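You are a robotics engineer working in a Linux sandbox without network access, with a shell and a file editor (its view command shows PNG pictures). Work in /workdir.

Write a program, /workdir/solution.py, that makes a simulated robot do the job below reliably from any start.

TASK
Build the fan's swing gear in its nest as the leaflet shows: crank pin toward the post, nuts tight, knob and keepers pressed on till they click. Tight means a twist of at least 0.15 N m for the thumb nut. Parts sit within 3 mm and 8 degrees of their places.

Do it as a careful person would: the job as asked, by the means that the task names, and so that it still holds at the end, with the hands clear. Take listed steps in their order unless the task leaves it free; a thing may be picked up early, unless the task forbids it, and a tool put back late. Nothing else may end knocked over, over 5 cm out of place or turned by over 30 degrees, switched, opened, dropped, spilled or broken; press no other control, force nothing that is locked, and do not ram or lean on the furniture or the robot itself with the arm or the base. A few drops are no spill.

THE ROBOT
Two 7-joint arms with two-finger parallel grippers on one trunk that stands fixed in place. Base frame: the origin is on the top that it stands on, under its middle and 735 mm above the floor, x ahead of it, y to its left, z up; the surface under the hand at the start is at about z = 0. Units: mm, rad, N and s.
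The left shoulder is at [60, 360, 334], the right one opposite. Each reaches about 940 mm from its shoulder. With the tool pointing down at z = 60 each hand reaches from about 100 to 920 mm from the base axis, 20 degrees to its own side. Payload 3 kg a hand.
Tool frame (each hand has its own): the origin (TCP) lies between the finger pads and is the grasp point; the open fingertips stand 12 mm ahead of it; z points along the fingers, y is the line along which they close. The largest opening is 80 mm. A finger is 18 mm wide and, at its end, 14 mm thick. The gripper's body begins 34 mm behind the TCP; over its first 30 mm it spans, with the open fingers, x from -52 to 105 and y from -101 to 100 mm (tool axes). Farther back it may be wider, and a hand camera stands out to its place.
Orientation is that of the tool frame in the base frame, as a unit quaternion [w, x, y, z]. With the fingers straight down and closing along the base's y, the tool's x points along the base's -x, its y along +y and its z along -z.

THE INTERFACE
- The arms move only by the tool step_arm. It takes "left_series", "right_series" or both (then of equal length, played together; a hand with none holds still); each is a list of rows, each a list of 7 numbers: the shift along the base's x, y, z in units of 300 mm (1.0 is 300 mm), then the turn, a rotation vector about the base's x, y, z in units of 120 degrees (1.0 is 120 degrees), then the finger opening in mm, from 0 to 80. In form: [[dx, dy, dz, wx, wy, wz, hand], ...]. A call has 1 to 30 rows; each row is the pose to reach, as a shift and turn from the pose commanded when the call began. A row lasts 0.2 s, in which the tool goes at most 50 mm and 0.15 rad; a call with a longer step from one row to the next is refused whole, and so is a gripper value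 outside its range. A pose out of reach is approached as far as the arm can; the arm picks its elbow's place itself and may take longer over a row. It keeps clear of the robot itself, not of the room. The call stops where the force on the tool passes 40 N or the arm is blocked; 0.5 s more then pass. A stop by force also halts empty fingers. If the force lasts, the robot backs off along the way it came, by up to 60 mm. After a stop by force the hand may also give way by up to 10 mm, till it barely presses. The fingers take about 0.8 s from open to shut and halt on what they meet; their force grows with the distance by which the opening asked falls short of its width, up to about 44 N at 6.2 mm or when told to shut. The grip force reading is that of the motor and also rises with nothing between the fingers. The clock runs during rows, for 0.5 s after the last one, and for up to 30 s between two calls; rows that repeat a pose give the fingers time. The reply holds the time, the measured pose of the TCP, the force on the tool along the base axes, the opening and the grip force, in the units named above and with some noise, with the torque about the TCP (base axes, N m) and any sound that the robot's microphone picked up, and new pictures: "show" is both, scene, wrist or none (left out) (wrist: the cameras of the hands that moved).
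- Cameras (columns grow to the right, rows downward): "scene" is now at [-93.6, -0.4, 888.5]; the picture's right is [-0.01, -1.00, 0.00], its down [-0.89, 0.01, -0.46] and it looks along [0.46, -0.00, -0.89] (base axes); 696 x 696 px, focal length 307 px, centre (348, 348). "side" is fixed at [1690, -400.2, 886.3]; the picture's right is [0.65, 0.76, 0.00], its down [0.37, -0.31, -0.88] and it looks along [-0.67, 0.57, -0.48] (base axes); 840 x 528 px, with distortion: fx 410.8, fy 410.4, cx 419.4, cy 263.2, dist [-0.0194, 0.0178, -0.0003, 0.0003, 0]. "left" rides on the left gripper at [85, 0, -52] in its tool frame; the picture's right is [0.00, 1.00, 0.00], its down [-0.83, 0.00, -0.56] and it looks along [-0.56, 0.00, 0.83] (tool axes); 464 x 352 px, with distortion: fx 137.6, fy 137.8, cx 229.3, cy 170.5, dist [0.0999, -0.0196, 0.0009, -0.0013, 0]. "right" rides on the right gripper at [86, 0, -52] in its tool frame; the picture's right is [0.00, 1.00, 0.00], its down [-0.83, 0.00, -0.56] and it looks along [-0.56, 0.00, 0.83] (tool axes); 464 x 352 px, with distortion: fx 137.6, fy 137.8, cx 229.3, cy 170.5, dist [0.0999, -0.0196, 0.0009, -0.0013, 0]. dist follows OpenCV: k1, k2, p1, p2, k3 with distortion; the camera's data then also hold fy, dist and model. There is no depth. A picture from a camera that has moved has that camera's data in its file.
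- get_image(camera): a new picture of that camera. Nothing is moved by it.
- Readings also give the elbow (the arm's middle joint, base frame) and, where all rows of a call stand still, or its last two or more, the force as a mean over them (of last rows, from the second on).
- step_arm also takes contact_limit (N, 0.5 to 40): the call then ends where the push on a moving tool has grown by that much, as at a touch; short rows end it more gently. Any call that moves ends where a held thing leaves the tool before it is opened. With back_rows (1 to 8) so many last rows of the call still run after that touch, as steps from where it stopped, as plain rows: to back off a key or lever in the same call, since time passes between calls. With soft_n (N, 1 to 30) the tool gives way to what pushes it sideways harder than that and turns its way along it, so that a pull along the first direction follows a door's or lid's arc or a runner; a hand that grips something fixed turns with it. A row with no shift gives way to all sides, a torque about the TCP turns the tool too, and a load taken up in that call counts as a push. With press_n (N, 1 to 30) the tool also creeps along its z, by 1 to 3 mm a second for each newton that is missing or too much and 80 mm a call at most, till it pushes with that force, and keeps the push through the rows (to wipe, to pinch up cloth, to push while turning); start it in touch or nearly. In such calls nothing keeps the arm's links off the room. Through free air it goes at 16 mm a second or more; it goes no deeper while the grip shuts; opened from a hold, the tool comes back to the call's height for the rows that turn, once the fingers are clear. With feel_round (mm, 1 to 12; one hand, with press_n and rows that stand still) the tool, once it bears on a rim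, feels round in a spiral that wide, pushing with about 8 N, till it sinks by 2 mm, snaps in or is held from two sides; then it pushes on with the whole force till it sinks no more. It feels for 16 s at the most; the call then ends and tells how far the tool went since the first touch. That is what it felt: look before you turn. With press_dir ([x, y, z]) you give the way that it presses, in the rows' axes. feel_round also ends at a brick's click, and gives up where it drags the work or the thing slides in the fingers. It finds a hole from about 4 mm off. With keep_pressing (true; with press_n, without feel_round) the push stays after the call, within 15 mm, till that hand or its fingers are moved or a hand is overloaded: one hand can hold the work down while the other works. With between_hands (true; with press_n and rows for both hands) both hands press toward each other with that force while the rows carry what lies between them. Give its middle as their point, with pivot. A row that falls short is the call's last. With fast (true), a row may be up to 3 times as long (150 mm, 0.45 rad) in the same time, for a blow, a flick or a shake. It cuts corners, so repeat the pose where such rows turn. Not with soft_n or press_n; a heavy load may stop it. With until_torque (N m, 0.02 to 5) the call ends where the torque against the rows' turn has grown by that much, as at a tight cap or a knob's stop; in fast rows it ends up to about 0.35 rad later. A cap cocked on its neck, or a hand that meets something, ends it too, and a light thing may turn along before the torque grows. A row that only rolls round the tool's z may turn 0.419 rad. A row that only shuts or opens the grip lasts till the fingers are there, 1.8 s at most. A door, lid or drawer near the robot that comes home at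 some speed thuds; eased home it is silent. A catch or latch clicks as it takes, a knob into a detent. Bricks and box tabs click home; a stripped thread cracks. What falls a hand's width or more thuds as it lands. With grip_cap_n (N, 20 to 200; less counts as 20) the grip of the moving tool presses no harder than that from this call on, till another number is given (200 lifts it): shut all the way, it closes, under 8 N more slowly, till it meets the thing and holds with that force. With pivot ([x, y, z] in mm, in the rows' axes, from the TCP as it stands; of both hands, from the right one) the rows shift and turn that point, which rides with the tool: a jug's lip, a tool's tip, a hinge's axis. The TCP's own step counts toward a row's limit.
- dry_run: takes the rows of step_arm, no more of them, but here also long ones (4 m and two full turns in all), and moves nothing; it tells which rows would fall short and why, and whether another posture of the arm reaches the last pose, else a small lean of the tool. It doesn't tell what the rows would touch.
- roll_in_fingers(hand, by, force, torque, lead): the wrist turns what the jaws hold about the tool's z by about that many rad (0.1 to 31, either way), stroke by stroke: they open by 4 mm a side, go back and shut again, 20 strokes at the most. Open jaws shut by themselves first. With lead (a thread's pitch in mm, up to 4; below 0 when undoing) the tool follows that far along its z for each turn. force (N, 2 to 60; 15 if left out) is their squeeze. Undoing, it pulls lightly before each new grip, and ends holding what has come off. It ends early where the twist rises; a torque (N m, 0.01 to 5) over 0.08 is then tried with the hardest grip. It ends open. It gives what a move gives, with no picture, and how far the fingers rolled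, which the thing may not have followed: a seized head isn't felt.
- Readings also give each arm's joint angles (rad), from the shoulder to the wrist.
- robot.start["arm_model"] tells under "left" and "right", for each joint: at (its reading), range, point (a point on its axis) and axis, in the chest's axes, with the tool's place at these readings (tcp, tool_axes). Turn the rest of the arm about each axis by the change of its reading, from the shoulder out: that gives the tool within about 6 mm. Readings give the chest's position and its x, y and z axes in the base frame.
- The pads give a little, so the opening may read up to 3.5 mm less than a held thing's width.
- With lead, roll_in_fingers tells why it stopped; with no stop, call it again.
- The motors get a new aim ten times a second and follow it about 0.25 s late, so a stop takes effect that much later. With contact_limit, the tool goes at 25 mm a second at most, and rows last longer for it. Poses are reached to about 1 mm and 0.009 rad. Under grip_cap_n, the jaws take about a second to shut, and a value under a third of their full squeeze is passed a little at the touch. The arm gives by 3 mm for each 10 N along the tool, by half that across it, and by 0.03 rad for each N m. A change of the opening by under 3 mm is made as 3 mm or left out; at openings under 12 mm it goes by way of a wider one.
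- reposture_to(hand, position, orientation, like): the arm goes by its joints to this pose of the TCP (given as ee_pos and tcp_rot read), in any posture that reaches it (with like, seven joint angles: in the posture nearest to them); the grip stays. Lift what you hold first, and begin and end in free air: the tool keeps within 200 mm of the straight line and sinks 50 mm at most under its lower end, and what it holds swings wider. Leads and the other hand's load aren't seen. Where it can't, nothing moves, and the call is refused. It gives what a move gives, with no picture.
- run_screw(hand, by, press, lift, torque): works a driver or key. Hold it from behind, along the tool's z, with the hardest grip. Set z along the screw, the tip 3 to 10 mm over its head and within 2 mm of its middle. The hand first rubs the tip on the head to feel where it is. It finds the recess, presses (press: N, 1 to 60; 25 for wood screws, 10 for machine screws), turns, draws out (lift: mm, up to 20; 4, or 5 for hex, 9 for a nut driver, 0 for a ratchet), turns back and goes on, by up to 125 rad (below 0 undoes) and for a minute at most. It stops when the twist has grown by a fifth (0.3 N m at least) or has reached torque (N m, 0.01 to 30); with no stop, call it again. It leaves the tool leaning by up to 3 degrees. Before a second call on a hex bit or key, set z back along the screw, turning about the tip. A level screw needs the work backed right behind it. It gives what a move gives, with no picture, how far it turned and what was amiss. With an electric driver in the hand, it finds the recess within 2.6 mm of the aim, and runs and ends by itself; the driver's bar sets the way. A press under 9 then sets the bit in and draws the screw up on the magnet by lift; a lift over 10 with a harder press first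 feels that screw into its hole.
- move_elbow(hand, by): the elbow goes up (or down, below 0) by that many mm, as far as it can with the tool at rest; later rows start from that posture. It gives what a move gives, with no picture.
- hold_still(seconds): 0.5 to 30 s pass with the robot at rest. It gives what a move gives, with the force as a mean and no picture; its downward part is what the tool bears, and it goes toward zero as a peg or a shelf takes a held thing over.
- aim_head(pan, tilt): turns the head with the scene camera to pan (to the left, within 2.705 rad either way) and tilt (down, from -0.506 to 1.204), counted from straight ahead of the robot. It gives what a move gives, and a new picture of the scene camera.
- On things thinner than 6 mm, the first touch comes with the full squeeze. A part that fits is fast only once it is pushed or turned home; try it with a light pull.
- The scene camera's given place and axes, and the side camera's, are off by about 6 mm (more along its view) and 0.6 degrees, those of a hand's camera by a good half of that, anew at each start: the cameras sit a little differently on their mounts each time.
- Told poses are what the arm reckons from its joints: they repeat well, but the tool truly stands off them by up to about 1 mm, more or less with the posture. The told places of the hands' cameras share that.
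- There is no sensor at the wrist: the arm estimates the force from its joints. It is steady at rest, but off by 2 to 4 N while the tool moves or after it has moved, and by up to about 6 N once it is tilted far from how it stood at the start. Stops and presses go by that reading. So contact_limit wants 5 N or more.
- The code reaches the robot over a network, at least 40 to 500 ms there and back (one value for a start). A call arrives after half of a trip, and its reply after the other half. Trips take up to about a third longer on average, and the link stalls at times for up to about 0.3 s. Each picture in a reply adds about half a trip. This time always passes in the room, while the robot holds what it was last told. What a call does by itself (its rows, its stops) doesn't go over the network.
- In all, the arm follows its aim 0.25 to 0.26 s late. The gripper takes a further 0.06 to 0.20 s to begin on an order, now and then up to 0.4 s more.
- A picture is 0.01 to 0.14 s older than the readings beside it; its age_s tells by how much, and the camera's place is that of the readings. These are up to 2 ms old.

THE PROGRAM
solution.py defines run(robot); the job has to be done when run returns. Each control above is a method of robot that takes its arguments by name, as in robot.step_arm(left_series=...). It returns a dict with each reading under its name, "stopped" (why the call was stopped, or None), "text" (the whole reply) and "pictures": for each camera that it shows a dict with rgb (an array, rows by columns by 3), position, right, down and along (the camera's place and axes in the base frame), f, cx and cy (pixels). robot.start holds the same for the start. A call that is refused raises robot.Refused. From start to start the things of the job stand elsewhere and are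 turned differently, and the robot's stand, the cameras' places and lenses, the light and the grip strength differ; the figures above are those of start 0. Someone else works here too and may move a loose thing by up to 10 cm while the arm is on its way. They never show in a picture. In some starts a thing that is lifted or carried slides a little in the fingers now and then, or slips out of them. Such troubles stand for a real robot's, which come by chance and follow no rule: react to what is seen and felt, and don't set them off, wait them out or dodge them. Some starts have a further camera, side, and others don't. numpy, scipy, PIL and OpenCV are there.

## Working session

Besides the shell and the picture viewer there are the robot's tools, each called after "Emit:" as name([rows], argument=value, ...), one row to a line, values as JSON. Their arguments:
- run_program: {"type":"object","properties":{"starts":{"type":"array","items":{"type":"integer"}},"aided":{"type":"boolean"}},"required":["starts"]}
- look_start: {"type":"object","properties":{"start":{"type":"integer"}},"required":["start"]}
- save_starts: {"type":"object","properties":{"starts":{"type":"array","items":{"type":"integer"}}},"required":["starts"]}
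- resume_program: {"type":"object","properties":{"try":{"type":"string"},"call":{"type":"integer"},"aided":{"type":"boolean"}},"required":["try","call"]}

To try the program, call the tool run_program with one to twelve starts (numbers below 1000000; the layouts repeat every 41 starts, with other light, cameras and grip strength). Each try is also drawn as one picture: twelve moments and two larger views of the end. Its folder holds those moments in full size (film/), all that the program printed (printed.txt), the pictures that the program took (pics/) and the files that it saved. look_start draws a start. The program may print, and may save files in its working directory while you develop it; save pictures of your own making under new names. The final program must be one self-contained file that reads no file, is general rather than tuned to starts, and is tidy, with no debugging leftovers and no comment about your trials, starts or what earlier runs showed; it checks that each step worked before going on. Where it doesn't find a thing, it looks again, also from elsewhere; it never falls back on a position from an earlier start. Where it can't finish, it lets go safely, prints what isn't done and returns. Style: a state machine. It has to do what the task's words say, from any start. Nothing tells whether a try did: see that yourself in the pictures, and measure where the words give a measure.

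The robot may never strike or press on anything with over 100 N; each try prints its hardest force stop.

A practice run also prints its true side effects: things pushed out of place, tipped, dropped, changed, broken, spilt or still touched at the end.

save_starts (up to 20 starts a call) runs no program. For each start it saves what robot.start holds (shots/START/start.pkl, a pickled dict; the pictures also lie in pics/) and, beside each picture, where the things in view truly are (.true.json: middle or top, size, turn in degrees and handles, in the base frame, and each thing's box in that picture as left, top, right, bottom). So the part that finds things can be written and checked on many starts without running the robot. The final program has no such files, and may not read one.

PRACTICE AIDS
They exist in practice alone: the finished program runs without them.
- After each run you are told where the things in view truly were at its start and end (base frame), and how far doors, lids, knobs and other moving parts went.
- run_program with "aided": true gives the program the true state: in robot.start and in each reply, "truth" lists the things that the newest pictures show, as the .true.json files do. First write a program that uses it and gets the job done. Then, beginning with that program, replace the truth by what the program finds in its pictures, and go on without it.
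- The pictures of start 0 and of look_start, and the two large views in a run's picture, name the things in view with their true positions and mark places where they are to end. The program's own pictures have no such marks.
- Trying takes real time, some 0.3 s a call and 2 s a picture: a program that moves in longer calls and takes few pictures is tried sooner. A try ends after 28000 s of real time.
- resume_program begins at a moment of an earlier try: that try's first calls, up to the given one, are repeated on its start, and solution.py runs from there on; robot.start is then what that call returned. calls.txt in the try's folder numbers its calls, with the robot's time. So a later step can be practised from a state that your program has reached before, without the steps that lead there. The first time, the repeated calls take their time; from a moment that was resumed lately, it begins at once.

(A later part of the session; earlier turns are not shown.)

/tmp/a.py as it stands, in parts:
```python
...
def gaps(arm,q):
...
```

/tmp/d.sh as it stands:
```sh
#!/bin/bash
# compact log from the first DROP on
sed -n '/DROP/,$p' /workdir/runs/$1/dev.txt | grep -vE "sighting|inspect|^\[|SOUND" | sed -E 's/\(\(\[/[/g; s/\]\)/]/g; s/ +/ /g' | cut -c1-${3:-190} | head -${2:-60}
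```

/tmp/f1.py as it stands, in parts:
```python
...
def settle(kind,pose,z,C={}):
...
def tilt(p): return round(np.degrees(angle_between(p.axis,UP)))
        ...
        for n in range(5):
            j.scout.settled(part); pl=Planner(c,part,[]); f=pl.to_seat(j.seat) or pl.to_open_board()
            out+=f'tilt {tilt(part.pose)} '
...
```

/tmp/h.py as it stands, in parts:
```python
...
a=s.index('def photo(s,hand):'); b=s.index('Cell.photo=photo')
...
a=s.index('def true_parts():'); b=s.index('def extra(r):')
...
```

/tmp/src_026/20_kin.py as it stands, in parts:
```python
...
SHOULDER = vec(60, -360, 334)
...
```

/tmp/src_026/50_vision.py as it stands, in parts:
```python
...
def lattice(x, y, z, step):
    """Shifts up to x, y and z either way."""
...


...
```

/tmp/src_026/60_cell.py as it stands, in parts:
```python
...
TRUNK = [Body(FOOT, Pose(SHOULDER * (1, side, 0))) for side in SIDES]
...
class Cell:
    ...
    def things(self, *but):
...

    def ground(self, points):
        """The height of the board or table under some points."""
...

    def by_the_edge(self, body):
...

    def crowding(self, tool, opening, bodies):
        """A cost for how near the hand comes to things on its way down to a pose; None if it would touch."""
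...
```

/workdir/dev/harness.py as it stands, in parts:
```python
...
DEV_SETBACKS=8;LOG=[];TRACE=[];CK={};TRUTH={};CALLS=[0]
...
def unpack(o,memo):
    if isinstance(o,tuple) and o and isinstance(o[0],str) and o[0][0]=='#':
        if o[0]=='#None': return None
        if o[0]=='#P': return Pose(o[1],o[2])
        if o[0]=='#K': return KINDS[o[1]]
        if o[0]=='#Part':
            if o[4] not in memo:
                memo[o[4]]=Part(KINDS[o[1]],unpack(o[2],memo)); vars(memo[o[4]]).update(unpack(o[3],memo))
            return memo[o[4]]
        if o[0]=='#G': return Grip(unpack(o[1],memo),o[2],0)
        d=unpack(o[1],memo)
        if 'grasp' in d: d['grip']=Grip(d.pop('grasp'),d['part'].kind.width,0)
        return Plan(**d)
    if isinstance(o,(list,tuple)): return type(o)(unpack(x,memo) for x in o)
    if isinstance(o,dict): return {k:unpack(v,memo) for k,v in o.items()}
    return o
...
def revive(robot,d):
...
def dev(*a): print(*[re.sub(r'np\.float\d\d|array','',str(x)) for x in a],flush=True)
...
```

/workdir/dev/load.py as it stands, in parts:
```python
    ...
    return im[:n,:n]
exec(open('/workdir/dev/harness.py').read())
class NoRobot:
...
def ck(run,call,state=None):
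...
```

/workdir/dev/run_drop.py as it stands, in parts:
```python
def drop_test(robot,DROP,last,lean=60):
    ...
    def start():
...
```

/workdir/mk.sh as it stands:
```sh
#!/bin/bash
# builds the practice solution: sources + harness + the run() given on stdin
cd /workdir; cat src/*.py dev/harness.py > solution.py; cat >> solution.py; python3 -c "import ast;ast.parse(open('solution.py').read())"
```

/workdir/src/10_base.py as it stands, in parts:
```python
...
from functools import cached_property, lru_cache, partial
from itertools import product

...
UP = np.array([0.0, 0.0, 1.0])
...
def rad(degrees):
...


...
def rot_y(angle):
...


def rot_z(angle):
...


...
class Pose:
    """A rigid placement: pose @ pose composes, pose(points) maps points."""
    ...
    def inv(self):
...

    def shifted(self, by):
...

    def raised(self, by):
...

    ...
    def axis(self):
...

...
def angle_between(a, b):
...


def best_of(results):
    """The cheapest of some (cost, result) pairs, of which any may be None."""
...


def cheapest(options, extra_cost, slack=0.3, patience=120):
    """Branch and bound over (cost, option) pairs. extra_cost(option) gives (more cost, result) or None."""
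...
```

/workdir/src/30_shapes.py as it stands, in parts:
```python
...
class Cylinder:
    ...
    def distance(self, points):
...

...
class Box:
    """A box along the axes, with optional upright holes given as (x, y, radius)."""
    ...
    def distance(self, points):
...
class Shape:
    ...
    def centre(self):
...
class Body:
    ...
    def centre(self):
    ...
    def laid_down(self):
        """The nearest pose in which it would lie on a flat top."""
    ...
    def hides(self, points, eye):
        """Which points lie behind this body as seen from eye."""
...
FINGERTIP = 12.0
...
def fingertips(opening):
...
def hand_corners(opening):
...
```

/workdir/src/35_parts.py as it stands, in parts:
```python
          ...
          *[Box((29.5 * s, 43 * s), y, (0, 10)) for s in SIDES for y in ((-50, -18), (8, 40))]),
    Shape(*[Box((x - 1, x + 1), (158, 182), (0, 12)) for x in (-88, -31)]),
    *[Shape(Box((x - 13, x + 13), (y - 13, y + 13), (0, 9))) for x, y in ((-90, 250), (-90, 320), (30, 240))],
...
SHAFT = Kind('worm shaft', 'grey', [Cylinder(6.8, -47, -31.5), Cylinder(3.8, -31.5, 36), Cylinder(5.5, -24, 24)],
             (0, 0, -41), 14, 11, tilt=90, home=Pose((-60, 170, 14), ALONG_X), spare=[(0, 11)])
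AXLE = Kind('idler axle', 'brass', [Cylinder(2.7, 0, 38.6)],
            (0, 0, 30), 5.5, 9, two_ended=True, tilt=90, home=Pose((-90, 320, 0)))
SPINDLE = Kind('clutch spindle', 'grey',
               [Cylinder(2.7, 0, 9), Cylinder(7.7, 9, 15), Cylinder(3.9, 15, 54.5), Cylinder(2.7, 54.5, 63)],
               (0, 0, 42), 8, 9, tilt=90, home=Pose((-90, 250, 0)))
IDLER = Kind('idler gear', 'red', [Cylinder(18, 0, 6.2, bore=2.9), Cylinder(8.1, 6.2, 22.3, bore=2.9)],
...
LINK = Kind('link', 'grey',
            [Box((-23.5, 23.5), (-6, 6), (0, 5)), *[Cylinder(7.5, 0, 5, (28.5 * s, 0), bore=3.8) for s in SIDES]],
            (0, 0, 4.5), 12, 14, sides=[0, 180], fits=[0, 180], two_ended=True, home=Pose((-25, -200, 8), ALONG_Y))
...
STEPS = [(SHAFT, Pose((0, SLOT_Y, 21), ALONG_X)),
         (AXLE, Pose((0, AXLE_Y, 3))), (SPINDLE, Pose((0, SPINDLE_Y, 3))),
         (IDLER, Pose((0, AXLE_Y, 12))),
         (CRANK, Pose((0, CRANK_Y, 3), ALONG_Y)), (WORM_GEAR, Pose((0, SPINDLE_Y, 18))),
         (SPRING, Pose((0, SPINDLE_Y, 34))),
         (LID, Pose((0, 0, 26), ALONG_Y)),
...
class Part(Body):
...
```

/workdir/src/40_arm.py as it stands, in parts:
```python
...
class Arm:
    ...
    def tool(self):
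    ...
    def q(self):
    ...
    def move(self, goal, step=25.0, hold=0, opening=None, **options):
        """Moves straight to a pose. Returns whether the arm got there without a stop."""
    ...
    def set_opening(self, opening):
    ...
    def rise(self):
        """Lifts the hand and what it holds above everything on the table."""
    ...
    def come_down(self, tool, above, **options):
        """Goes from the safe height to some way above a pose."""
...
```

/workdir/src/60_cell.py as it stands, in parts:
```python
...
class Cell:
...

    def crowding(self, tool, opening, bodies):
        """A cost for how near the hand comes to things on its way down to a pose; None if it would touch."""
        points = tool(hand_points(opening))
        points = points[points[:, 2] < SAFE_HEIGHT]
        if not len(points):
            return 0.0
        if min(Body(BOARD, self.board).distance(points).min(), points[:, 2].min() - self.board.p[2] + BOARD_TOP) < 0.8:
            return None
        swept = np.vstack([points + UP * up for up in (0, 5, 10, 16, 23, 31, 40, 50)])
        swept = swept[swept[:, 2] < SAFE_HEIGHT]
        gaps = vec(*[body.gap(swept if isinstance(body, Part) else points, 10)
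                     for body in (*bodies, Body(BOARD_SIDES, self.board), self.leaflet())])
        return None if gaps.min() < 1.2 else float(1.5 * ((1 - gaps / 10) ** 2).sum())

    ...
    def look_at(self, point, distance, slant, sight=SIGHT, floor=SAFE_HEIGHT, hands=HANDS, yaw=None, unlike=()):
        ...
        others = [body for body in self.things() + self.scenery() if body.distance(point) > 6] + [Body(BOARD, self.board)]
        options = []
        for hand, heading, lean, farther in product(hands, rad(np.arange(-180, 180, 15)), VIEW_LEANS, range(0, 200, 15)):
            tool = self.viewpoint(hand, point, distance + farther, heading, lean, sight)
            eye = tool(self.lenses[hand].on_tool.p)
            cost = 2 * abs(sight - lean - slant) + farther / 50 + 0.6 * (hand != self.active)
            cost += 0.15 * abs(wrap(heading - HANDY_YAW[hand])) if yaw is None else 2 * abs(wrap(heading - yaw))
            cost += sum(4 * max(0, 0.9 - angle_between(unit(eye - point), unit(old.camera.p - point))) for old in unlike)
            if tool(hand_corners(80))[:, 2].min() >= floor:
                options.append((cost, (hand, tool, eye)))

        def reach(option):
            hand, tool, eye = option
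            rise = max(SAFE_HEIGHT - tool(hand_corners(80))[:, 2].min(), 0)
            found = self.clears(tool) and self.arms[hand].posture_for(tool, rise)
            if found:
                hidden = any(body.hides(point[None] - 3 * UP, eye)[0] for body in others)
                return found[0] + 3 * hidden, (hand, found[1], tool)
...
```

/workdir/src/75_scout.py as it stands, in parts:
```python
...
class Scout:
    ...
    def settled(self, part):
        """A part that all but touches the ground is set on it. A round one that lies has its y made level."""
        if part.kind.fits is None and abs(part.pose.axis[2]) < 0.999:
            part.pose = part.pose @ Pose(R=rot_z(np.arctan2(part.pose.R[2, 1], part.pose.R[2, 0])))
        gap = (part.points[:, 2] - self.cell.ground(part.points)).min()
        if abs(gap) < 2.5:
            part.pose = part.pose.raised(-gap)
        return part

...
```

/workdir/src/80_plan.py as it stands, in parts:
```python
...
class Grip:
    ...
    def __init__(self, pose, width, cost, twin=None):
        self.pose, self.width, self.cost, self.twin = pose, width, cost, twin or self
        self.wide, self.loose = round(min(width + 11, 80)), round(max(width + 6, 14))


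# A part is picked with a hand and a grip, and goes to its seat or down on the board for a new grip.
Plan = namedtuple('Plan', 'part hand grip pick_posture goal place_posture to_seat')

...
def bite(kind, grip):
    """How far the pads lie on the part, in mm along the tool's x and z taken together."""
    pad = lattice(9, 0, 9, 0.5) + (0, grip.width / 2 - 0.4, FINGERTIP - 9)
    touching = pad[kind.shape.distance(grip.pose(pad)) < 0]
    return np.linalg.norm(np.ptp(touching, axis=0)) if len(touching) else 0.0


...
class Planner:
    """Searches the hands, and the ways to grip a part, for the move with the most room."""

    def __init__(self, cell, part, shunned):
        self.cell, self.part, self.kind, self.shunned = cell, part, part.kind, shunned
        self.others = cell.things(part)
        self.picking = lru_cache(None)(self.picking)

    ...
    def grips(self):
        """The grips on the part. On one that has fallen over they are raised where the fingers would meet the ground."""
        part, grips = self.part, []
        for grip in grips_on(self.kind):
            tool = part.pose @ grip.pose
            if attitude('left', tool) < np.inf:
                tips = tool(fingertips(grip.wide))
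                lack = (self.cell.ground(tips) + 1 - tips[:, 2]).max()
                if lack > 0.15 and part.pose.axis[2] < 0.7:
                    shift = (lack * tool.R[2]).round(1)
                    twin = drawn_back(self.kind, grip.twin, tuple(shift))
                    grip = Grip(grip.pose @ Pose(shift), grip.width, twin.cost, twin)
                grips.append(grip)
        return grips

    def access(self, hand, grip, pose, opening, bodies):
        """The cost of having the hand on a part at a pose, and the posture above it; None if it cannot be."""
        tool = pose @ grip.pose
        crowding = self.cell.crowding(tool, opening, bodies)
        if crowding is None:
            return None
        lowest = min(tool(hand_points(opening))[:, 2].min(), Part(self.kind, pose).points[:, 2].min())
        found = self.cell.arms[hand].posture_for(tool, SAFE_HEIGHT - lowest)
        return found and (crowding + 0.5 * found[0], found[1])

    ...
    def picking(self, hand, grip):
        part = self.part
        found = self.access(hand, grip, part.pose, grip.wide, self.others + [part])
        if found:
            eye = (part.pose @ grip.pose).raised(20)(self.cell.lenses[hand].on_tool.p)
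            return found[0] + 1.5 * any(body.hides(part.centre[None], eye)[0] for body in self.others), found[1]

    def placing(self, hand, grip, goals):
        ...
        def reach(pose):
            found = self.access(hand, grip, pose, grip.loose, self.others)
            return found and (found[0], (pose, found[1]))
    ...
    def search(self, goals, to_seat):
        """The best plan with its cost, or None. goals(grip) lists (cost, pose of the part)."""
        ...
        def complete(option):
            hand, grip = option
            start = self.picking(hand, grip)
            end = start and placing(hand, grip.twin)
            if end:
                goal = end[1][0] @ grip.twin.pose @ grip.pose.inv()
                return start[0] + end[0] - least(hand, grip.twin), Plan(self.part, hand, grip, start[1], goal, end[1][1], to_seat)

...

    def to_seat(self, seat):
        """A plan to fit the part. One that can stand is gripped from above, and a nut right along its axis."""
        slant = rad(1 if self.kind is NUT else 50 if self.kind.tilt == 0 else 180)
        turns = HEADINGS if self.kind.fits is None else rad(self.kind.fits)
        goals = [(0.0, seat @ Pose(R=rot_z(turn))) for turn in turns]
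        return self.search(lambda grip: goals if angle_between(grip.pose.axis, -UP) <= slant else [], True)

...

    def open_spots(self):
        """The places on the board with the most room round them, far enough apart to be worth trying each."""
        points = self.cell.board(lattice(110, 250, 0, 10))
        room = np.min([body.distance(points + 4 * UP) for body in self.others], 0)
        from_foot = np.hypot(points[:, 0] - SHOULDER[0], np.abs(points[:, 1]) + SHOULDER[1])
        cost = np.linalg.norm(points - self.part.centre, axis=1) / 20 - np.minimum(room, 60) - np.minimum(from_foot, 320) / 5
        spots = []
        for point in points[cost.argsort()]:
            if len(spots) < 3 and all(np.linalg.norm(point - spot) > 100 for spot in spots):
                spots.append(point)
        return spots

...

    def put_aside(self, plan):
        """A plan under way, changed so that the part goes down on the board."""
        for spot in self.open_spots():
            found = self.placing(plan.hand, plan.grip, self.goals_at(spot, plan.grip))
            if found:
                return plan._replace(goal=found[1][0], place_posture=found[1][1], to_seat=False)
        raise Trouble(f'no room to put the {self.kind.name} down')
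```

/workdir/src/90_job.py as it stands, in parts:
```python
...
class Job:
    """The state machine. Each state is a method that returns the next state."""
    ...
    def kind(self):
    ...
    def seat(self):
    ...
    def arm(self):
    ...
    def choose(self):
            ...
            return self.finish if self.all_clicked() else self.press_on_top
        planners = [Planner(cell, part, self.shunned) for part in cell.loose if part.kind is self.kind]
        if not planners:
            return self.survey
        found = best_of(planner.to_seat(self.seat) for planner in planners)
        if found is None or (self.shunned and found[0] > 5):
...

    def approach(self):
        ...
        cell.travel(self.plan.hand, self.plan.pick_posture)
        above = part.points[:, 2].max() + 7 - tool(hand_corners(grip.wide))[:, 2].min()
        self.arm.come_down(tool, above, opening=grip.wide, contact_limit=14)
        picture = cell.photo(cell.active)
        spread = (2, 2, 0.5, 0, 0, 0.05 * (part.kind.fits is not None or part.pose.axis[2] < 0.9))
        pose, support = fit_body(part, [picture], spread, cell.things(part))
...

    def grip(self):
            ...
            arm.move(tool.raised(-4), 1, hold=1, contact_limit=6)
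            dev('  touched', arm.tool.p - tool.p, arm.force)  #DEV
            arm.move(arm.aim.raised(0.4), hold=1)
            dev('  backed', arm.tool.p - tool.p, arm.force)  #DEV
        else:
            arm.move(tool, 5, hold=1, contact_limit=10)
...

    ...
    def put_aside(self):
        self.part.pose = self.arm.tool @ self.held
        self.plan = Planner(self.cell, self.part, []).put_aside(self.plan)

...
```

View /tmp/o.png

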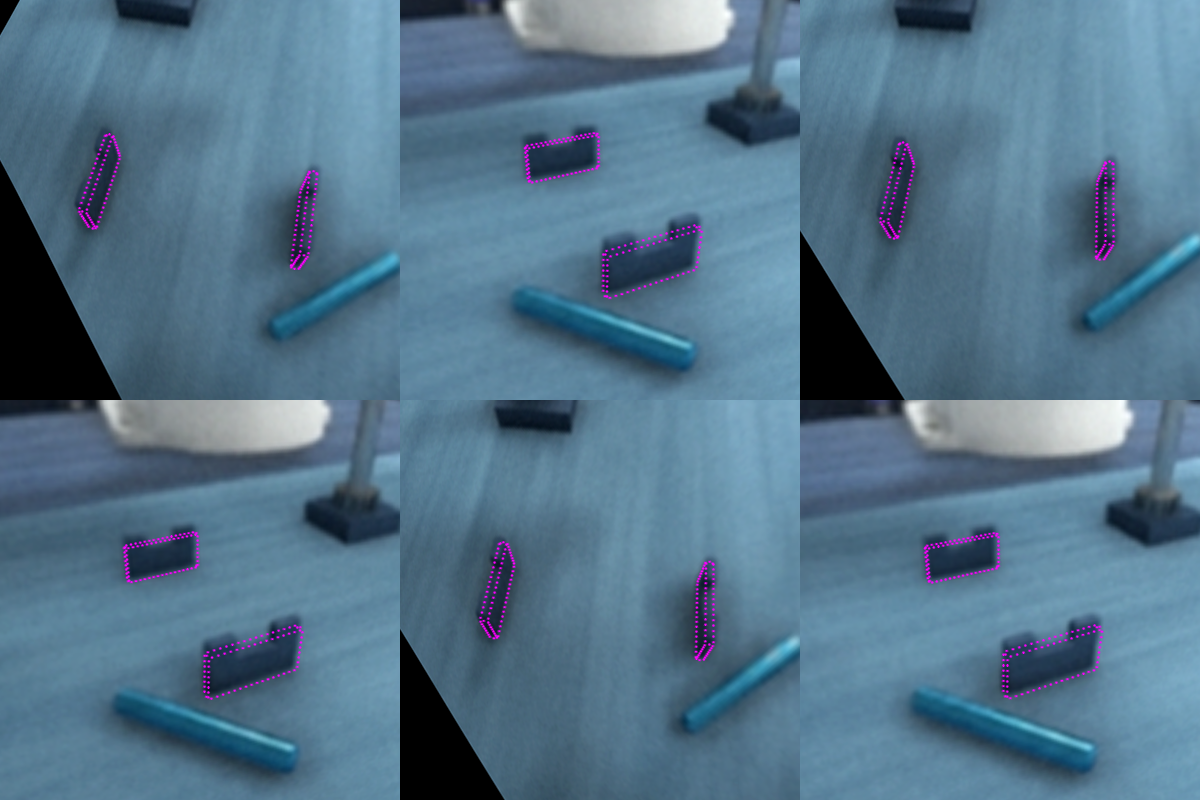

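```bash
cd /workdir && for f in runs/0[12]*_start*/dev.txt; do grep -B3 -A7 "SOUND.*left the tool" $f | grep -vE "sighting|inspect" | sed -E 's/\(\(\[/[/g; s/\]\)/]/g; s/ +/ /g' | cut -c1-150 | sed "s|^|${f:5:11} |" | grep -E "SOUND|carry|align|insert|fit|press" ; done; /tmp/d.sh 027_start5 84 170 | grep -vE "backed|case \[|touched" | tail -17
```

```text
024_start15 [618] t=1457 cpu=109 pic=129 step 13 keeper: carry
024_start15  SOUND 620 ['stopped (right hand): the held thing left the tool; the commanded pose is now the measured one']
024_start15  fit keeper [ 418.53 -354.28 17.74] [0. 0. 1.] 0 [1.98 0.83 0.61] [[ 418., -354., 18.], 45.0, 0), [ 361., -131., 75.], 33.0, 0)]
026_start13 [164] t=325 cpu=53 pic=42 step 1 idler axle: carry
026_start13  SOUND 167 ['heard: thud', 'stopped (right hand): the held thing left the tool; the commanded pose is now the measured one']
026_start13  fit idler axle [277. 232.7 15.06] [ 0.05 -1. 0. ] 43 [2.83 0.78 0.86] [[277., 232., 15.], 2.0, 90)]
026_start2/ [144] t=314 cpu=48 pic=37 step 0 worm shaft: carry
026_start2/  SOUND 145 ['stopped in row 4 (right hand): the held thing left the tool; the commanded pose is now the measured one']
026_start2/  fit worm shaft [295.2 219.56 25.02] [ 1. -0. 0.] 0 [1.55 0.71 0.54] [[295., 220., 26.], -90.0, 26)]
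027_start5/ [345] t=684 cpu=120 pic=79 step 2 clutch spindle: insert
027_start5/  SOUND 347 ['stopped in row 3 (right hand): the held thing left the tool; the commanded pose is now the measured one']
 near seat [-1.89 0.4 4.94] [0.97 0.34 0. ] 0.22 TRUE [[-12.75, -27. , -16.68], (167.0, 95))]
 near seat [-2.85 -1.58 3.91] [-0.19 -2.17 -0. ] 0.24 TRUE [[-12.75, -27. , -16.68], (167.0, 95))]
Step 3: the clutch spindle is not in its seat
 fit link [491.79 154.16 39.84] [ 0.78 -0.07 0.62] 64 [0.27 0.09 0.27] [[ 335., -150., 23.], -90.0, 0)]
 fit link [484.13 148.81 47.65] [0. 0. 1.] 81 [0.19 0.07 0.13] [[ 335., -150., 23.], -90.0, 0)]
 fit clutch spindle [482. 132.58 37.81] [-0. -0. -1.] 180 [ 0.16 -0.07 0.25] [[347., 55., 30.], 167.0, 95)]
 fit clutch spindle [484.68 165.34 41.55] [0.06 1. 0. ] 176 [0.17 0.07 0.18] [[347., 55., 30.], 167.0, 95)]
 fit worm gear [481.43 144.1 20.07] [0. 0. 1.] 0 [1.85 0.85 0.77] [[482., 144., 20.], 64.0, 0)]
 fit lid [ 454.15 -176.57 23.05] [0. 0. 1.] 75 [1.56 0.76 0.86] [[ 455., -177., 23.], 75.0, 0)]
 fit crank gear [322.33 329.09 44.03] [0. 0. 1.] -118 [1.55 0.76 0.65] [[323., 329., 44.], -113.0, 0)]
 fit link [ 173.69 -223.82 29.39] [-0.28 -0.71 0.64] -140 [0.41 0.35 0.33] [[ 335., -150., 23.], -90.0, 0)]
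 fit link [ 154.33 -257.99 6.29] [0. 0. 1.] 65 [0.4 0.25 0.15] [[ 335., -150., 23.], -90.0, 0)]
 fit link [ 335.26 -149.83 23.37] [0. 0. 1.] -90 [1.53 0.68 0.74] [[ 335., -150., 23.], -90.0, 0)]
 fit clutch spindle [ 165.51 -241.8 29.38] [-0. -0. -1.] -180 [0.64 0.39 0.28] [[347., 55., 30.], 167.0, 95)]
 fit clutch spindle [ 165.51 -241.8 29.49] [-0. -0. -1.] 60 [0.44 0.28 0.21] [[347., 55., 30.], 167.0, 95)]
 fit idler gear [494.61 351.38 23.82] [0. 0. 1.] 0 [1.9 0.92 0.73] [[495., 351., 23.], -116.0, 0)]
 fit thumb nut [ 279.28 -276.94 19.54] [0. 0. 1.] 0 [1.7 0.88 0.87] [[153., -77., 7.], -1.0, 0), [ 279., -277., 19.], -15.0, 0)]
```

```bash
cd /workdir && python3 - <<'EOF'
def sub(f,a,b):
    s=open(f).read(); assert s.count(a)==1,(f,a,s.count(a)); open(f,'w').write(s.replace(a,b))
P='src/80_plan.py'; J='src/90_job.py'
sub(P,'''    pad = lattice(9, 0, 9, 0.5) + (0, grip.width / 2 - 0.4, FINGERTIP - 9)
    touching = pad[kind.shape.distance(grip.pose(pad)) < 0]
''','''    pad = lattice(9, 0, 9, 0.5) + (0, grip.width / 2 - 0.4, FINGERTIP - 9)
    touching = pad[(kind.shape.distance(grip.pose([pad, pad * (1, -1, 1)])) < 0).all(0)]
''')
sub(P,'''                    shift = (lack * tool.R[2]).round(1)
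''','''                    upward = tool.R[2] * (1, 0, 1)
                    shift = (lack * upward / (upward @ upward)).round(1)
''')
sub(P,"self.wide, self.loose = round(min(width + 11, 80)), round(max(width + 6, 14))","self.wide, self.narrow = round(min(width + 11, 80)), round(max(width + 6, 13))")
for f in (P,J):
    s=open(f).read(); open(f,'w').write(s.replace('grip.loose','grip.narrow'))
sub(P,"'part hand grip pick_posture goal place_posture to_seat'","'part hand grip opening pick_posture goal place_posture to_seat'")
sub(P,'''    def access(self, hand, grip, pose, opening, bodies):''','''    def access(self, hand, grip, pose, opening, bodies, margin=0.0):''')
sub(P,"crowding = self.cell.crowding(tool, opening, bodies)","crowding = self.cell.crowding(tool, opening, bodies, margin)")
sub(P,'''        part = self.part
        found = self.access(hand, grip, part.pose, grip.wide, self.others + [part])
        if found:
            eye = (part.pose @ grip.pose).raised(20)(self.cell.lenses[hand].on_tool.p)
            return found[0] + 1.5 * any(body.hides(part.centre[None], eye)[0] for body in self.others), found[1]
''','''        """The cost of taking the part with a grip, the opening for that and the posture above it; or None."""
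        def reach(opening):
            found = self.access(hand, grip, self.part.pose, opening, self.others + [self.part], 2.5)
            return found and (found[0], (opening, found[1]))

        found = cheapest([(0, grip.wide), (1.5, grip.narrow)], reach)
        if found:
            eye = (self.part.pose @ grip.pose).raised(20)(self.cell.lenses[hand].on_tool.p)
            return found[0] + 1.5 * any(body.hides(self.part.centre[None], eye)[0] for body in self.others), found[1]
''')
sub(P,"Plan(self.part, hand, grip, start[1], goal, end[1][1], to_seat)","Plan(self.part, hand, grip, *start[1], goal, end[1][1], to_seat)")
sub('src/60_cell.py',"def crowding(self, tool, opening, bodies):","def crowding(self, tool, opening, bodies, margin):")
sub('src/60_cell.py',"float(1.5 * ((1 - gaps / 10) ** 2).sum())","1.5 * ((1 - gaps / 10) ** 2).sum() + 3 * max(margin - gaps.min(), 0)")
s=open(P).read(); a=s.index('    def open_spots'); b=s.index('    def put_aside')
s=s[:a]+'''    def can_be_fitted_from(self, spot):
        """Whether a part that cannot stand could go to its seat from where it would lie at a spot."""
        lying = Part(self.kind, Pose(R=rot_y(-self.kind.tilt)))
        lying.pose = lying.laid_down()
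        lying.pose = lying.pose.shifted(spot - (*lying.centre[:2], lying.points[:, 2].min()))
        return Planner(self.cell, lying, self.seat, [], self.others).to_seat() is not None

    def open_spots(self):
        """Yields places on the board with much room round them, far enough apart to be worth trying each."""
        points = self.cell.board(lattice(130, 300, 0, 10))
        room = np.min([body.distance(points + 4 * UP) for body in self.others], 0)
        from_foot = np.hypot(points[:, 0] - SHOULDER[0], np.abs(points[:, 1]) + SHOULDER[1])
        from_edge = 160 - np.abs(points[:, 0] - self.cell.board.p[0])
        cost = np.linalg.norm(points - self.part.centre, axis=1) / 20 - np.minimum(from_foot, 320) / 5
        cost -= np.minimum(room, 60) + np.minimum(from_edge, 60) / 2
        spots = []
        for point in points[cost.argsort()]:
            if len(spots) < 12 and all(np.linalg.norm(point - spot) > 70 for spot in spots):
                spots.append(point)
                if self.kind.tilt == 0 or self.can_be_fitted_from(point):
                    yield point

    def to_open_board(self):
        """A plan to put the part down so that it can be gripped in a better way."""
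        return best_of(self.search(partial(self.goals_at, spot), False) for spot in islice(self.open_spots(), 2))

'''+s[b:]
s=s.replace('''    def __init__(self, cell, part, shunned):
        self.cell, self.part, self.kind, self.shunned = cell, part, part.kind, shunned
        self.others = cell.things(part)''','''    def __init__(self, cell, part, seat, shunned, others=None):
        self.cell, self.part, self.kind, self.seat, self.shunned = cell, part, part.kind, seat, shunned
        self.others = others or cell.things(part)''').replace("def to_seat(self, seat):","def to_seat(self):").replace("(0.0, seat @ Pose(R=rot_z(turn)))","(0.0, self.seat @ Pose(R=rot_z(turn)))")
open(P,'w').write(s)
sub('src/10_base.py',"from itertools import product","from itertools import islice, product")
sub(J,"Planner(cell, part, self.shunned)","Planner(cell, part, self.seat, self.shunned)")
sub(J,"planner.to_seat(self.seat)","planner.to_seat()")
sub(J,"Planner(self.cell, self.part, [])","Planner(self.cell, self.part, self.seat, [])")
sub(J,'''tool(hand_corners(grip.wide))[:, 2].min()
        self.arm.come_down(tool, above, opening=grip.wide, contact_limit=14)''','''tool(hand_corners(80))[:, 2].min()
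        self.arm.come_down(tool, above, opening=self.plan.opening, contact_limit=14)'''.replace('hand_corners(80)','hand_corners(self.plan.opening)'))
sub(J,"part.points[:, 2].max() + 7 -","max(part.points[:, 2].max(), cell.board.p[2] + 12) + 7 -")
sub(J,"spread = (2, 2, 0.5, 0, 0, 0.05 * (part.kind.fits is not None or part.pose.axis[2] < 0.9))","lying = abs(part.pose.axis[2]) < 0.9\n        spread = (0.7, 0.7, 0, 0, 0, 0.02) if lying and part.kind is not SHAFT else (2, 2, 0.5, 0, 0, 0.05 * (lying or part.kind.fits is not None))")
sub(J,'''            dev('  touched', arm.tool.p - tool.p, arm.force)  #DEV
            arm.move(arm.aim.raised(0.4), hold=1)
            dev('  backed', arm.tool.p - tool.p, arm.force)  #DEV
''','''            dev('  touched', arm.tool.p - tool.p, arm.force)  #DEV
''')
sub(J,"tips = tool(fingertips(grip.wide))","tips = tool(fingertips(self.plan.opening))")
sub('src/35_parts.py',"Box((x - 1, x + 1), (158, 182), (0, 12))","Box((x - 1.5, x + 1.5), (158, 182), (0, 15))")
sub('src/35_parts.py',"tilt=90, home=Pose((-90, 320, 0)))","tilt=90, home=Pose((-90, 320, 0)), spare=[(19, 5.5), (39, 5.5)])")
sub('src/35_parts.py',"tilt=90, home=Pose((-90, 250, 0)))","tilt=90, home=Pose((-90, 250, 0)), spare=[(12, 15.4), (29, 8), (52, 8)])")
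sub('src/75_scout.py','''        """A part that all but touches the ground is set on it. A round one that lies has its y made level."""
''','''        """A part that all but lies on the ground is laid on it. A round one that has fallen has its y made level."""
        if part.pose.axis[2] < 0.95 and angle_between(part.laid_down().axis, part.pose.axis) < rad(6):
            part.pose = part.laid_down()
''')
s=open('/tmp/f1.py').read().replace("Planner(c,part,[]); f=pl.to_seat(j.seat)","Planner(c,part,j.seat,[]); f=pl.to_seat()"); open('/tmp/f1.py','w').write(s)
sub('dev/harness.py',"        return Plan(**d)","        d.setdefault('opening',d['grip'].wide)\n        return Plan(**d)")
EOF
cat > /tmp/f3.py <<'EOF'
exec(open('/tmp/f1.py').read().split("if __name__")[0])
step=int(sys.argv[1]); rng=np.random.default_rng(int(sys.argv[3]) if len(sys.argv)>3 else 0); kind=STEPS[step][0]
runs=[r for r in sorted(glob.glob('/workdir/runs/02[16]_start*/ck.pkl'))]
n=0
while n<int(sys.argv[2]):
    run=rng.choice(runs); c=pickle.load(open(run,'rb')); ks=[k for k in c if k[1]==step and k[2]=='choose']
    if not ks: continue
    j=revive(NoRobot,c[min(ks)]); c=j.cell; part=[q for q in c.loose if q.kind is kind][0]; home=part.centre
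    p=settle(kind,Pose((0,0,0),Rotation.random(random_state=rng.integers(9999)).as_matrix()),c.board.p[2])
    if tilt(p)<5 and kind is not LINK: continue
    while True:
        f=rng.uniform(0,0.6); spot=home*(1-f)+j.seat.p*f+rng.normal(0,25,3)
        part.pose=p.shifted((spot-Part(kind,p).centre)*(1,1,0)); part.pose=part.pose.raised(c.ground(spot)-c.board.p[2])
        if min(b.distance(part.points).min() for b in c.things(part)+TRUNK)>0.5 and not c.by_the_edge(part): break
    n+=1; out=f'{run[14:25]} {kind.name} at {c.board.inv()(part.centre)[:2].round()} hd {np.degrees(np.arctan2(*part.pose.axis[1::-1])):.0f}: '; t0=time.time()
    for _ in range(4):
        j.scout.settled(part); pl=Planner(c,part,j.seat,[]); f=pl.to_seat() or pl.to_open_board()
        out+=f'tilt {tilt(part.pose)} '
        if not f: out+='NO PLAN'; break
        P=f[1]; L=lambda t: round(np.degrees(np.arcsin(t.R[2,0])))
        out+=f'[{f[0]:.1f} w{P.grip.width:.0f}/{P.opening} c{P.grip.cost:.1f} {L(part.pose@P.grip.pose)}>{L(P.goal@P.grip.pose)} put {tilt(P.goal)}] '
        if P.to_seat: out+='SEAT'; break
        part.pose=settle(kind,P.goal,c.board.p[2])
    print(out,f'{time.time()-t0:.0f}s',flush=True)
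EOF
(timeout 570 python3 /tmp/f3.py 1 14 > /tmp/f1a.txt 2>&1 &) ; timeout 570 python3 /tmp/f3.py 2 14 > /tmp/f1b.txt 2>&1; sleep 5; cat /tmp/f1a.txt /tmp/f1b.txt
```

```text
026_start2/ idler axle at [-59. 272.] hd 0: tilt 90 [4.7 w6/16 c1.0 0>0 put 90] tilt 90 [8.7 w6/16 c2.3 -30>60 put 0] SEAT 40s
026_start14 idler axle at [-34. 188.] hd 45: tilt 90 [12.0 w6/16 c3.3 -30>60 put 0] SEAT 3s
021_start3/ idler axle at [-94. 279.] hd 29: tilt 90 NO PLAN 32s
021_start8/ idler axle at [-54. 298.] hd -139: tilt 90 [4.7 w6/16 c1.0 0>0 put 90] tilt 90 [8.6 w6/16 c1.8 53>-37 put 180] SEAT 48s
021_start3/ idler axle at [-80. 192.] hd 122: tilt 90 [5.2 w6/16 c1.0 0>0 put 90] tilt 90 [12.0 w6/16 c2.3 -30>60 put 180] SEAT 32s
026_start13 idler axle at [-53. 205.] hd -146: tilt 90 [9.3 w6/16 c3.3 45>-45 put 0] SEAT 8s
026_start2/ clutch spindle at [-59. 217.] hd 0: tilt 95 [6.7 w8/19 c1.1 -28>67 put 0] SEAT 5s
026_start14 clutch spindle at [-34. 153.] hd 46: tilt 95 [5.1 w15/26 c2.0 5>0 put 90] tilt 96 [8.8 w8/19 c2.3 -28>67 put 0] SEAT 39s
021_start3/ clutch spindle at [-94. 219.] hd 29: tilt 95 [5.5 w15/26 c2.0 5>0 put 90] tilt 96 [8.9 w8/19 c2.3 -28>67 put 0] SEAT 40s
021_start8/ clutch spindle at [-54. 230.] hd -139: tilt 95 [15.9 w8/14 c3.3 -28>67 put 0] SEAT 7s
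021_start3/ clutch spindle at [-88. 177.] hd 122: tilt 96 [11.1 w8/19 c1.1 -28>67 put 0] SEAT 4s
026_start6/ clutch spindle at [-2. 96.] hd 22: tilt 95 [12.8 w8/14 c1.9 50>-45 put 0] SEAT 4s
026_start17 clutch spindle at [-65. 198.] hd 100: tilt 95 [7.6 w8/19 c1.3 50>-45 put 0] SEAT 8s
026_start17 clutch spindle at [-26. 103.] hd 175: tilt 95 [8.5 w8/19 c1.3 50>-45 put 0] SEAT 4s
026_start2/ clutch spindle at [-77. 129.] hd -19: tilt 95 [6.8 w8/19 c1.1 -28>67 put 0] SEAT 4s
026_start6/ clutch spindle at [-49. 230.] hd -56: tilt 95 [7.2 w8/19 c1.1 -28>68 put 0] SEAT 5s
026_start14 clutch spindle at [-57. 120.] hd -26: tilt 96 [10.3 w8/19 c3.3 -28>67 put 0] SEAT 5s
026_start4/ clutch spindle at [-51. 216.] hd 28: tilt 95 [5.6 w8/19 c0.9 10>15 put 90] tilt 96 [7.9 w8/19 c1.1 -28>67 put 0] SEAT 39s
026_start2/ clutch spindle at [-54. 119.] hd 120: tilt 95 [10.6 w8/19 c1.1 -28>67 put 0] SEAT 6s
026_start12 clutch spindle at [-57. 100.] hd 154: tilt 95 [8.2 w8/19 c1.1 -28>67 put 0] SEAT 4s
```

```bash
cd /workdir && cat >> dev/run_drop.py <<'EOF'
def fall_test(robot,steps):
    """drops each part, and goes on to the next once a plan to the seat is found"""
    todo=list(steps); plain=Job.approach; dropped=set(); carry=None
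    def nxt(s,word):
        dev('  RESULT',s.kind.name,word,s.setbacks); todo.pop(0); s.setbacks=0; s.shunned=[]; s.part=s.last_seen=None
        if not todo: return s.finish
        s.step=todo[0]; return s.choose
    def approach(s):
        if s.step not in steps: s.step=todo[0]; return s.choose
        if s.setbacks and s.step in dropped and s.plan.to_seat: return nxt(s,'ok')
        if s.plan.to_seat: dropped.add(s.step)
        return plain(s)
    def give_up(s):
        s.setbacks=0; s.held=None; s.arm.load=np.zeros((0,3)); s.arm.set_opening(60); s.arm.rise(); return nxt(s,'FAILED')
    Job.approach=approach; Job.give_up=give_up
    global DEV_SETBACKS; DEV_SETBACKS=6
    drop_test(robot,set(steps),99)
EOF
(cat dev/run_drop.py; echo "def run(robot): fall_test(robot,[4,3,5,6,8,11,12,7,10])") | ./mk.sh
```

```text
(no output)
```

Emit:
run_program(starts=[8,10,11,15], aided=true)

```text
start 8: the program ran to its end; ended at 5193 s after 2574 calls; force stops 0; side effects: none; picture: runs/028_start8/film.png
truly, at the start (base frame, mm): worm shaft middle [295.0, 220.0, 26.0], turned -90.0 degrees; clutch spindle middle [270.0, 300.0, 44.0], turned -90.0 degrees; idler gear middle [467.0, 354.0, 23.0], turned 21.0 degrees; crank gear middle [370.0, 380.0, 44.0], turned 9.0 degrees; worm gear middle [505.0, 76.0, 20.0], turned -163.0 degrees; gear case lid middle [430.0, -175.0, 23.0], turned -90.0 degrees; swing link middle [335.0, -150.0, 23.0], turned -90.0 degrees; thumb nut middle [221.0, -176.0, 19.0], turned -11.0 degrees; thumb nut middle [209.0, -355.0, 19.0], turned -19.0 degrees; pull knob middle [251.0, -337.0, 21.0], turned 135.0 degrees; swing gear leaflet middle [638.0, 41.0, 133.0], turned -90.0 degrees
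truly, at the end (base frame, mm): worm shaft middle [294.0, 220.0, 26.0], turned -89.0 degrees; clutch spindle middle [270.0, 300.0, 44.0], turned -90.0 degrees; idler gear middle [425.0, 139.0, 23.0], turned 22.0 degrees; crank gear middle [392.0, 235.0, 37.0], turned 171.0 degrees; worm gear middle [530.0, 85.0, 14.0], turned 175.0 degrees; gear case lid middle [406.0, -179.0, 23.0], turned -92.0 degrees; swing link middle [335.0, -150.0, 23.0], turned -90.0 degrees; thumb nut middle [347.0, -89.0, 19.0], turned 123.0 degrees; thumb nut middle [349.0, -250.0, 19.0], turned 160.0 degrees; pull knob middle [278.0, -62.0, 21.0], turned 148.0 degrees
step 10 t 5193 cpu 1136 ['4 dropped on purpose', '3 dropped on purpose', '5 dropped on purpose', 'e worm gear is not in its seat', 'e worm gear is not in its seat', 'e worm gear is not in its seat', 'gave up', '6 dropped on purpose']

start 10: the program ran to its end; ended at 964 s after 442 calls; force stops 0; side effects: none; picture: runs/028_start10/film.png
truly, at the start (base frame, mm): worm shaft middle [294.0, 170.0, 26.0], turned -90.0 degrees; clutch spindle middle [270.0, 250.0, 44.0], turned -90.0 degrees; idler gear middle [490.0, 311.0, 23.0], turned 105.0 degrees; crank gear middle [362.0, 419.0, 44.0], turned -26.0 degrees; worm gear middle [377.0, 206.0, 20.0], turned -117.0 degrees; gear case lid middle [481.0, -306.0, 23.0], turned 104.0 degrees; swing link middle [335.0, -200.0, 23.0], turned -90.0 degrees; thumb nut middle [215.0, -251.0, 19.0], turned 142.0 degrees; thumb nut middle [253.0, -401.0, 19.0], turned 32.0 degrees; pull knob middle [185.0, -400.0, 9.0], turned 100.0 degrees; link keeper middle [405.0, -466.0, 6.0], turned 114.0 degrees; link keeper middle [374.0, -375.0, 18.0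], turned -18.0 degrees; swing gear leaflet middle [632.0, 0.0, 133.0], turned -90.0 degrees; gear case middle [360.0, -18.0, 45.0], turned -90.0 degrees; swing gear board middle [360.0, 0.0, 14.0], turned -90.0 degrees
truly, at the end (base frame, mm): worm shaft middle [294.0, 170.0, 26.0], turned -90.0 degrees; clutch spindle middle [270.0, 250.0, 44.0], turned -90.0 degrees; idler gear middle [490.0, 180.0, 23.0], turned 104.0 degrees; crank gear middle [419.0, 146.0, 37.0], turned 43.0 degrees; worm gear middle [390.0, 208.0, 20.0], turned -125.0 degrees; gear case lid middle [402.0, -205.0, 23.0], turned 100.0 degrees; swing link middle [335.0, -200.0, 23.0], turned -90.0 degrees; thumb nut middle [260.0, -163.0, 21.0], turned 116.0 degrees; thumb nut middle [253.0, -401.0, 19.0], turned 32.0 degrees; pull knob middle [185.0, -400.0, 9.0], turned 100.0 degrees; link keeper middle [374.0, -375.0, 18.0], turned -18.0 degrees
step 10 t 964 cpu 296 ['4 dropped on purpose', '3 dropped on purpose', '5 dropped on purpose', '6 dropped on purpose', '8 dropped on purpose', '11 the left arm did not get through: out of reach', '12 dropped on purpose', '7 dropped on purpose']

start 11: the program ran to its end; ended at 2090 s after 962 calls; force stops 0; side effects: none; picture: runs/028_start11/film.png
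truly, at the start (base frame, mm): worm shaft middle [295.0, 120.0, 26.0], turned -90.0 degrees; clutch spindle middle [270.0, 200.0, 44.0], turned -90.0 degrees; idler gear middle [390.0, 309.0, 23.0], turned 85.0 degrees; crank gear middle [348.0, 195.0, 44.0], turned -82.0 degrees; worm gear middle [475.0, 129.0, 20.0], turned 56.0 degrees; gear case lid middle [431.0, -426.0, 23.0], turned 10.0 degrees; swing link middle [335.0, -250.0, 23.0], turned -90.0 degrees; thumb nut middle [294.0, -182.0, 19.0], turned -79.0 degrees; thumb nut middle [279.0, -406.0, 19.0], turned 38.0 degrees; pull knob middle [203.0, -323.0, 21.0], turned 135.0 degrees; link keeper middle [471.0, -333.0, 18.0], turned 53.0 degrees; link keeper middle [415.0, -295.0, 18.0], turned -112.0 degrees; swing gear leaflet middle [632.0, -50.0, 133.0], turned -90.0 degrees; gear case middle [360.0, -68.0, 45.0], turned -90.0 degrees; swing gear board middle [360.0, -50.0, 14.0], turned -90.0 degrees
truly, at the end (base frame, mm): worm shaft middle [295.0, 120.0, 26.0], turned -90.0 degrees; clutch spindle middle [270.0, 200.0, 44.0], turned -90.0 degrees; idler axle middle [270.0, 270.0, 32.0], turned -90.0 degrees; idler gear middle [369.0, 236.0, 23.0], turned 85.0 degrees; crank gear middle [407.0, 91.0, 37.0], turned 43.0 degrees; worm gear middle [464.0, 214.0, 20.0], turned 54.0 degrees; clutch spring middle [279.0, 51.0, 18.0], turned 60.0 degrees; gear case lid middle [352.0, -241.0, 29.0], turned -3.0 degrees; swing link middle [334.0, -252.0, 23.0], turned -91.0 degrees; thumb nut middle [295.0, -150.0, 19.0], turned 56.0 degrees; thumb nut middle [279.0, -406.0, 19.0], turned 38.0 degrees; pull knob middle [245.0, -288.0, 21.0], turned 169.0 degrees
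step 10 t 2090 cpu 527 ['4 dropped on purpose', '3 dropped on purpose', '5 dropped on purpose', '6 dropped on purpose', '6 no grip on the clutch spring', '8 dropped on purpose', '11 dropped on purpose', '12 dropped on purpose']

start 15: the program ran to its end; ended at 1570 s after 623 calls; force stops 0; side effects: none; picture: runs/028_start15/film.png
truly, at the start (base frame, mm): worm shaft middle [294.0, 70.0, 26.0], turned -90.0 degrees; clutch spindle middle [270.0, 150.0, 44.0], turned -90.0 degrees; idler gear middle [314.0, 245.0, 23.0], turned 109.0 degrees; crank gear middle [324.0, 153.0, 44.0], turned -123.0 degrees; worm gear middle [487.0, -165.0, 20.0], turned -125.0 degrees; clutch spring middle [244.0, -303.0, 17.0], turned -23.0 degrees; gear case lid middle [471.0, -379.0, 23.0], turned -8.0 degrees; swing link middle [335.0, -300.0, 23.0], turned -90.0 degrees; thumb nut middle [178.0, -288.0, 12.0], turned 90.0 degrees; thumb nut middle [240.0, -518.0, 19.0], turned 16.0 degrees; pull knob middle [212.0, -471.0, 21.0], turned 51.0 degrees; link keeper middle [367.0, -526.0, 8.0], turned 3.0 degrees; link keeper middle [367.0, -411.0, 18.0], turned -4.0 degrees; swing gear leaflet middle [632.0, -100.0, 133.0], turned -90.0 degrees; gear case middle [360.0, -118.0, 45.0], turned -90.0 degrees; swing gear board middle [360.0, -100.0, 14.0], turned -90.0 degrees
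truly, at the end (base frame, mm): 
step 10 t 1570 cpu 398 ['4 dropped on purpose', '3 dropped on purpose', '5 dropped on purpose', '6 dropped on purpose', '8 dropped on purpose', '11 dropped on purpose', '12 dropped on purpose', '7 dropped on purpose']
```

```bash
cd /workdir; cat > /tmp/e.py <<'EOF'
import re,sys
for run in sys.argv[1:]:
    print('==',run); on=False; line=''
    for l in open(f'/workdir/runs/{run}/dev.txt'):
        l=re.sub(r' +',' ',l.strip())
        if l.startswith('DROP'): on=True; print(line); line=l.split('[')[0]
        elif not on: continue
        elif l.startswith('fit'):
            m=re.match(r'fit (.*?) \[(.*?)\] \[(.*?)\] (\S+) \[(.*?)\] (.*)',l); c=[float(x) for x in m[2].split()]; az=float(m[3].split()[2]); sc=[float(x) for x in m[5].split()]
            if sc[1]<0.3 or sc[2]<0.35: line+=' x'; continue
            import numpy as np
            T=[(np.array([float(x) for x in a.split(',')]),int(t)) for a,t in re.findall(r'\(\[([^\]]*)\]\), \S+ (\d+)\)',m[6])]
            d,t=min(((np.linalg.norm(p-c),t) for p,t in T),default=(-1,-1))
            line+=f' |fit {np.degrees(np.arccos(az)):.0f}/{t} d{d:.1f}'
        elif l.startswith('plan'):
            m=re.match(r'plan (\S+) (\w+) (\w).*lean (\S+) ->.*lean (\S+)',l); line+=f' [{m[1]} {"SEAT" if m[2]=="True" else "put"} {m[4]}>{m[5]}]'
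        elif l.startswith('TROUBLE') and 'purpose' not in l: line+=' !'+l[10:45]
        elif l.startswith('RESULT'): line+=' => '+' '.join(l.split()[-2:]); on=False
    print(line)
EOF
python3 /tmp/e.py 028_start8 028_start10 028_start11 028_start15 | cut -c1-520
```

```text
== 028_start8

DROP crank gear  |fit 110/111 d1.9 [14.03 put -7>53] |fit 40/40 d1.4 [2.45 SEAT -17>22] => ok 2
DROP idler gear  |fit 0/0 d1.1 [0.63 SEAT 0>0] => ok 1
DROP worm gear  x x |fit 40/40 d1.7 |fit 90/0 d1.7 |fit 0/0 d0.9 |fit 0/0 d0.3 |fit 90/0 d205.8 x |fit 0/0 d0.4 x x |fit 0/0 d1.3 |fit 0/0 d0.2 |fit 0/0 d0.4 |fit 0/0 d1.4 |fit 0/0 d0.8 |fit 0/0 d0.8 |fit 0/0 d0.5 |fit 0/0 d0.7 !ve up => FAILED 0
DROP clutch spring  x x x |fit 90/90 d0.6 x x x x x x x x x x [20.12 put -0>-0] !the clutch spring is not where it w x x |fit 90/90 d1.1 x x x x x x [20.51 put 0>0] |fit 90/90 d0.4 [13.73 put -22>30] |fit 0/180 d1.4 [0.25 SEAT 0>0] => ok 4
DROP thumb nut  |fit 180/180 d0.7 x x x x x x x [9.97 put -7>-7] |fit 0/0 d0.5 [0.31 SEAT 0>0] => ok 2
DROP pull knob  |fit 84/0 d61.4 x |fit 90/90 d1.5 x x x x x x [10.41 put -23>53] |fit 0/180 d1.3 [0.29 SEAT 0>0] => ok 2
DROP keeper  |fit 0/89 d0.8 x x x x x x x [0.38 SEAT 0>0] => ok 1
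DROP lid  |fit 0/0 d0.4 x x x x x x [0.96 SEAT 0>0] => ok 1
== 028_start10

DROP crank gear  |fit 110/111 d0.9 [9.38 put 0>60] |fit 40/41 d1.1 [2.33 SEAT 24>-15] => ok 2
DROP idler gear  |fit 0/0 d1.1 [0.98 SEAT 0>0] => ok 1
DROP worm gear  |fit 0/0 d0.6 [3.68 SEAT 0>0] => ok 1
DROP clutch spring  |fit 0/180 d1.4 [0.47 SEAT 0>0] => ok 1
DROP thumb nut  |fit 166/166 d1.1 [2.13 SEAT 0>0] => ok 1
DROP keeper  |fit 90/89 d0.8 [0.86 SEAT 0>0] => ok 1
DROP lid  |fit 0/0 d0.3 [1.11 SEAT 0>0] => ok 1
== 028_start11

DROP crank gear  |fit 111/111 d0.9 [6.57 put -21>53] |fit 40/41 d0.8 [2.48 SEAT 32>-7] => ok 2
DROP idler gear  |fit 0/0 d0.9 [0.65 SEAT 0>0] => ok 1
DROP worm gear  |fit 0/0 d0.3 [4.47 SEAT 0>0] => ok 1
DROP clutch spring  x |fit 90/90 d1.0 !no grip on the clutch spring |fit 90/90 d1.3 [26.68 put 50>-0] |fit 90/90 d0.8 [8.64 SEAT 44>-45] => ok 3
DROP thumb nut  |fit 0/0 d0.6 [0.51 SEAT 0>0] => ok 1
DROP pull knob  |fit 0/0 d0.7 [0.57 SEAT 0>0] => ok 1
DROP keeper  |fit 90/90 d1.6 [0.41 SEAT 0>0] => ok 1
DROP lid  |fit 180/14 d21.9 |fit 14/14 d0.8 [6.77 SEAT -22>-22] => ok 1
== 028_start15

DROP crank gear  |fit 110/111 d0.6 [6.53 put 45>-30] |fit 41/41 d0.7 [2.33 SEAT 39>0] => ok 2
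DROP idler gear  |fit 52/50 d0.3 [5.37 SEAT 29>-22] => ok 1
DROP worm gear  |fit 0/0 d1.0 [1.63 SEAT 0>0] => ok 1
DROP clutch spring  |fit 0/-1 d-1.0 [0.82 SEAT 0>0] => ok 1
DROP thumb nut  |fit 31/-1 d-1.0 [26.13 put 45>38] |fit 90/-1 d-1.0 [11.3 put -15>38] |fit 0/-1 d-1.0 [0.38 SEAT 0>0] => ok 3
DROP pull knob  |fit 90/-1 d-1.0 [5.64 SEAT 45>-45] => ok 1
DROP keeper  |fit 90/-1 d-1.0 [4.59 SEAT -30>-30] => ok 1
DROP lid  |fit 14/-1 d-1.0 |fit 14/-1 d-1.0 [0.99 SEAT 0>0] !no grip on the thumb nut |fit 0/14 d0.8 [0.94 SEAT 0>0] [2.34 SEAT 0>0] !the thumb nut does not go in !the thumb nut does not go in |fit 0/0 d0.9 [2.42 SEAT 0>0] => ok 3
```

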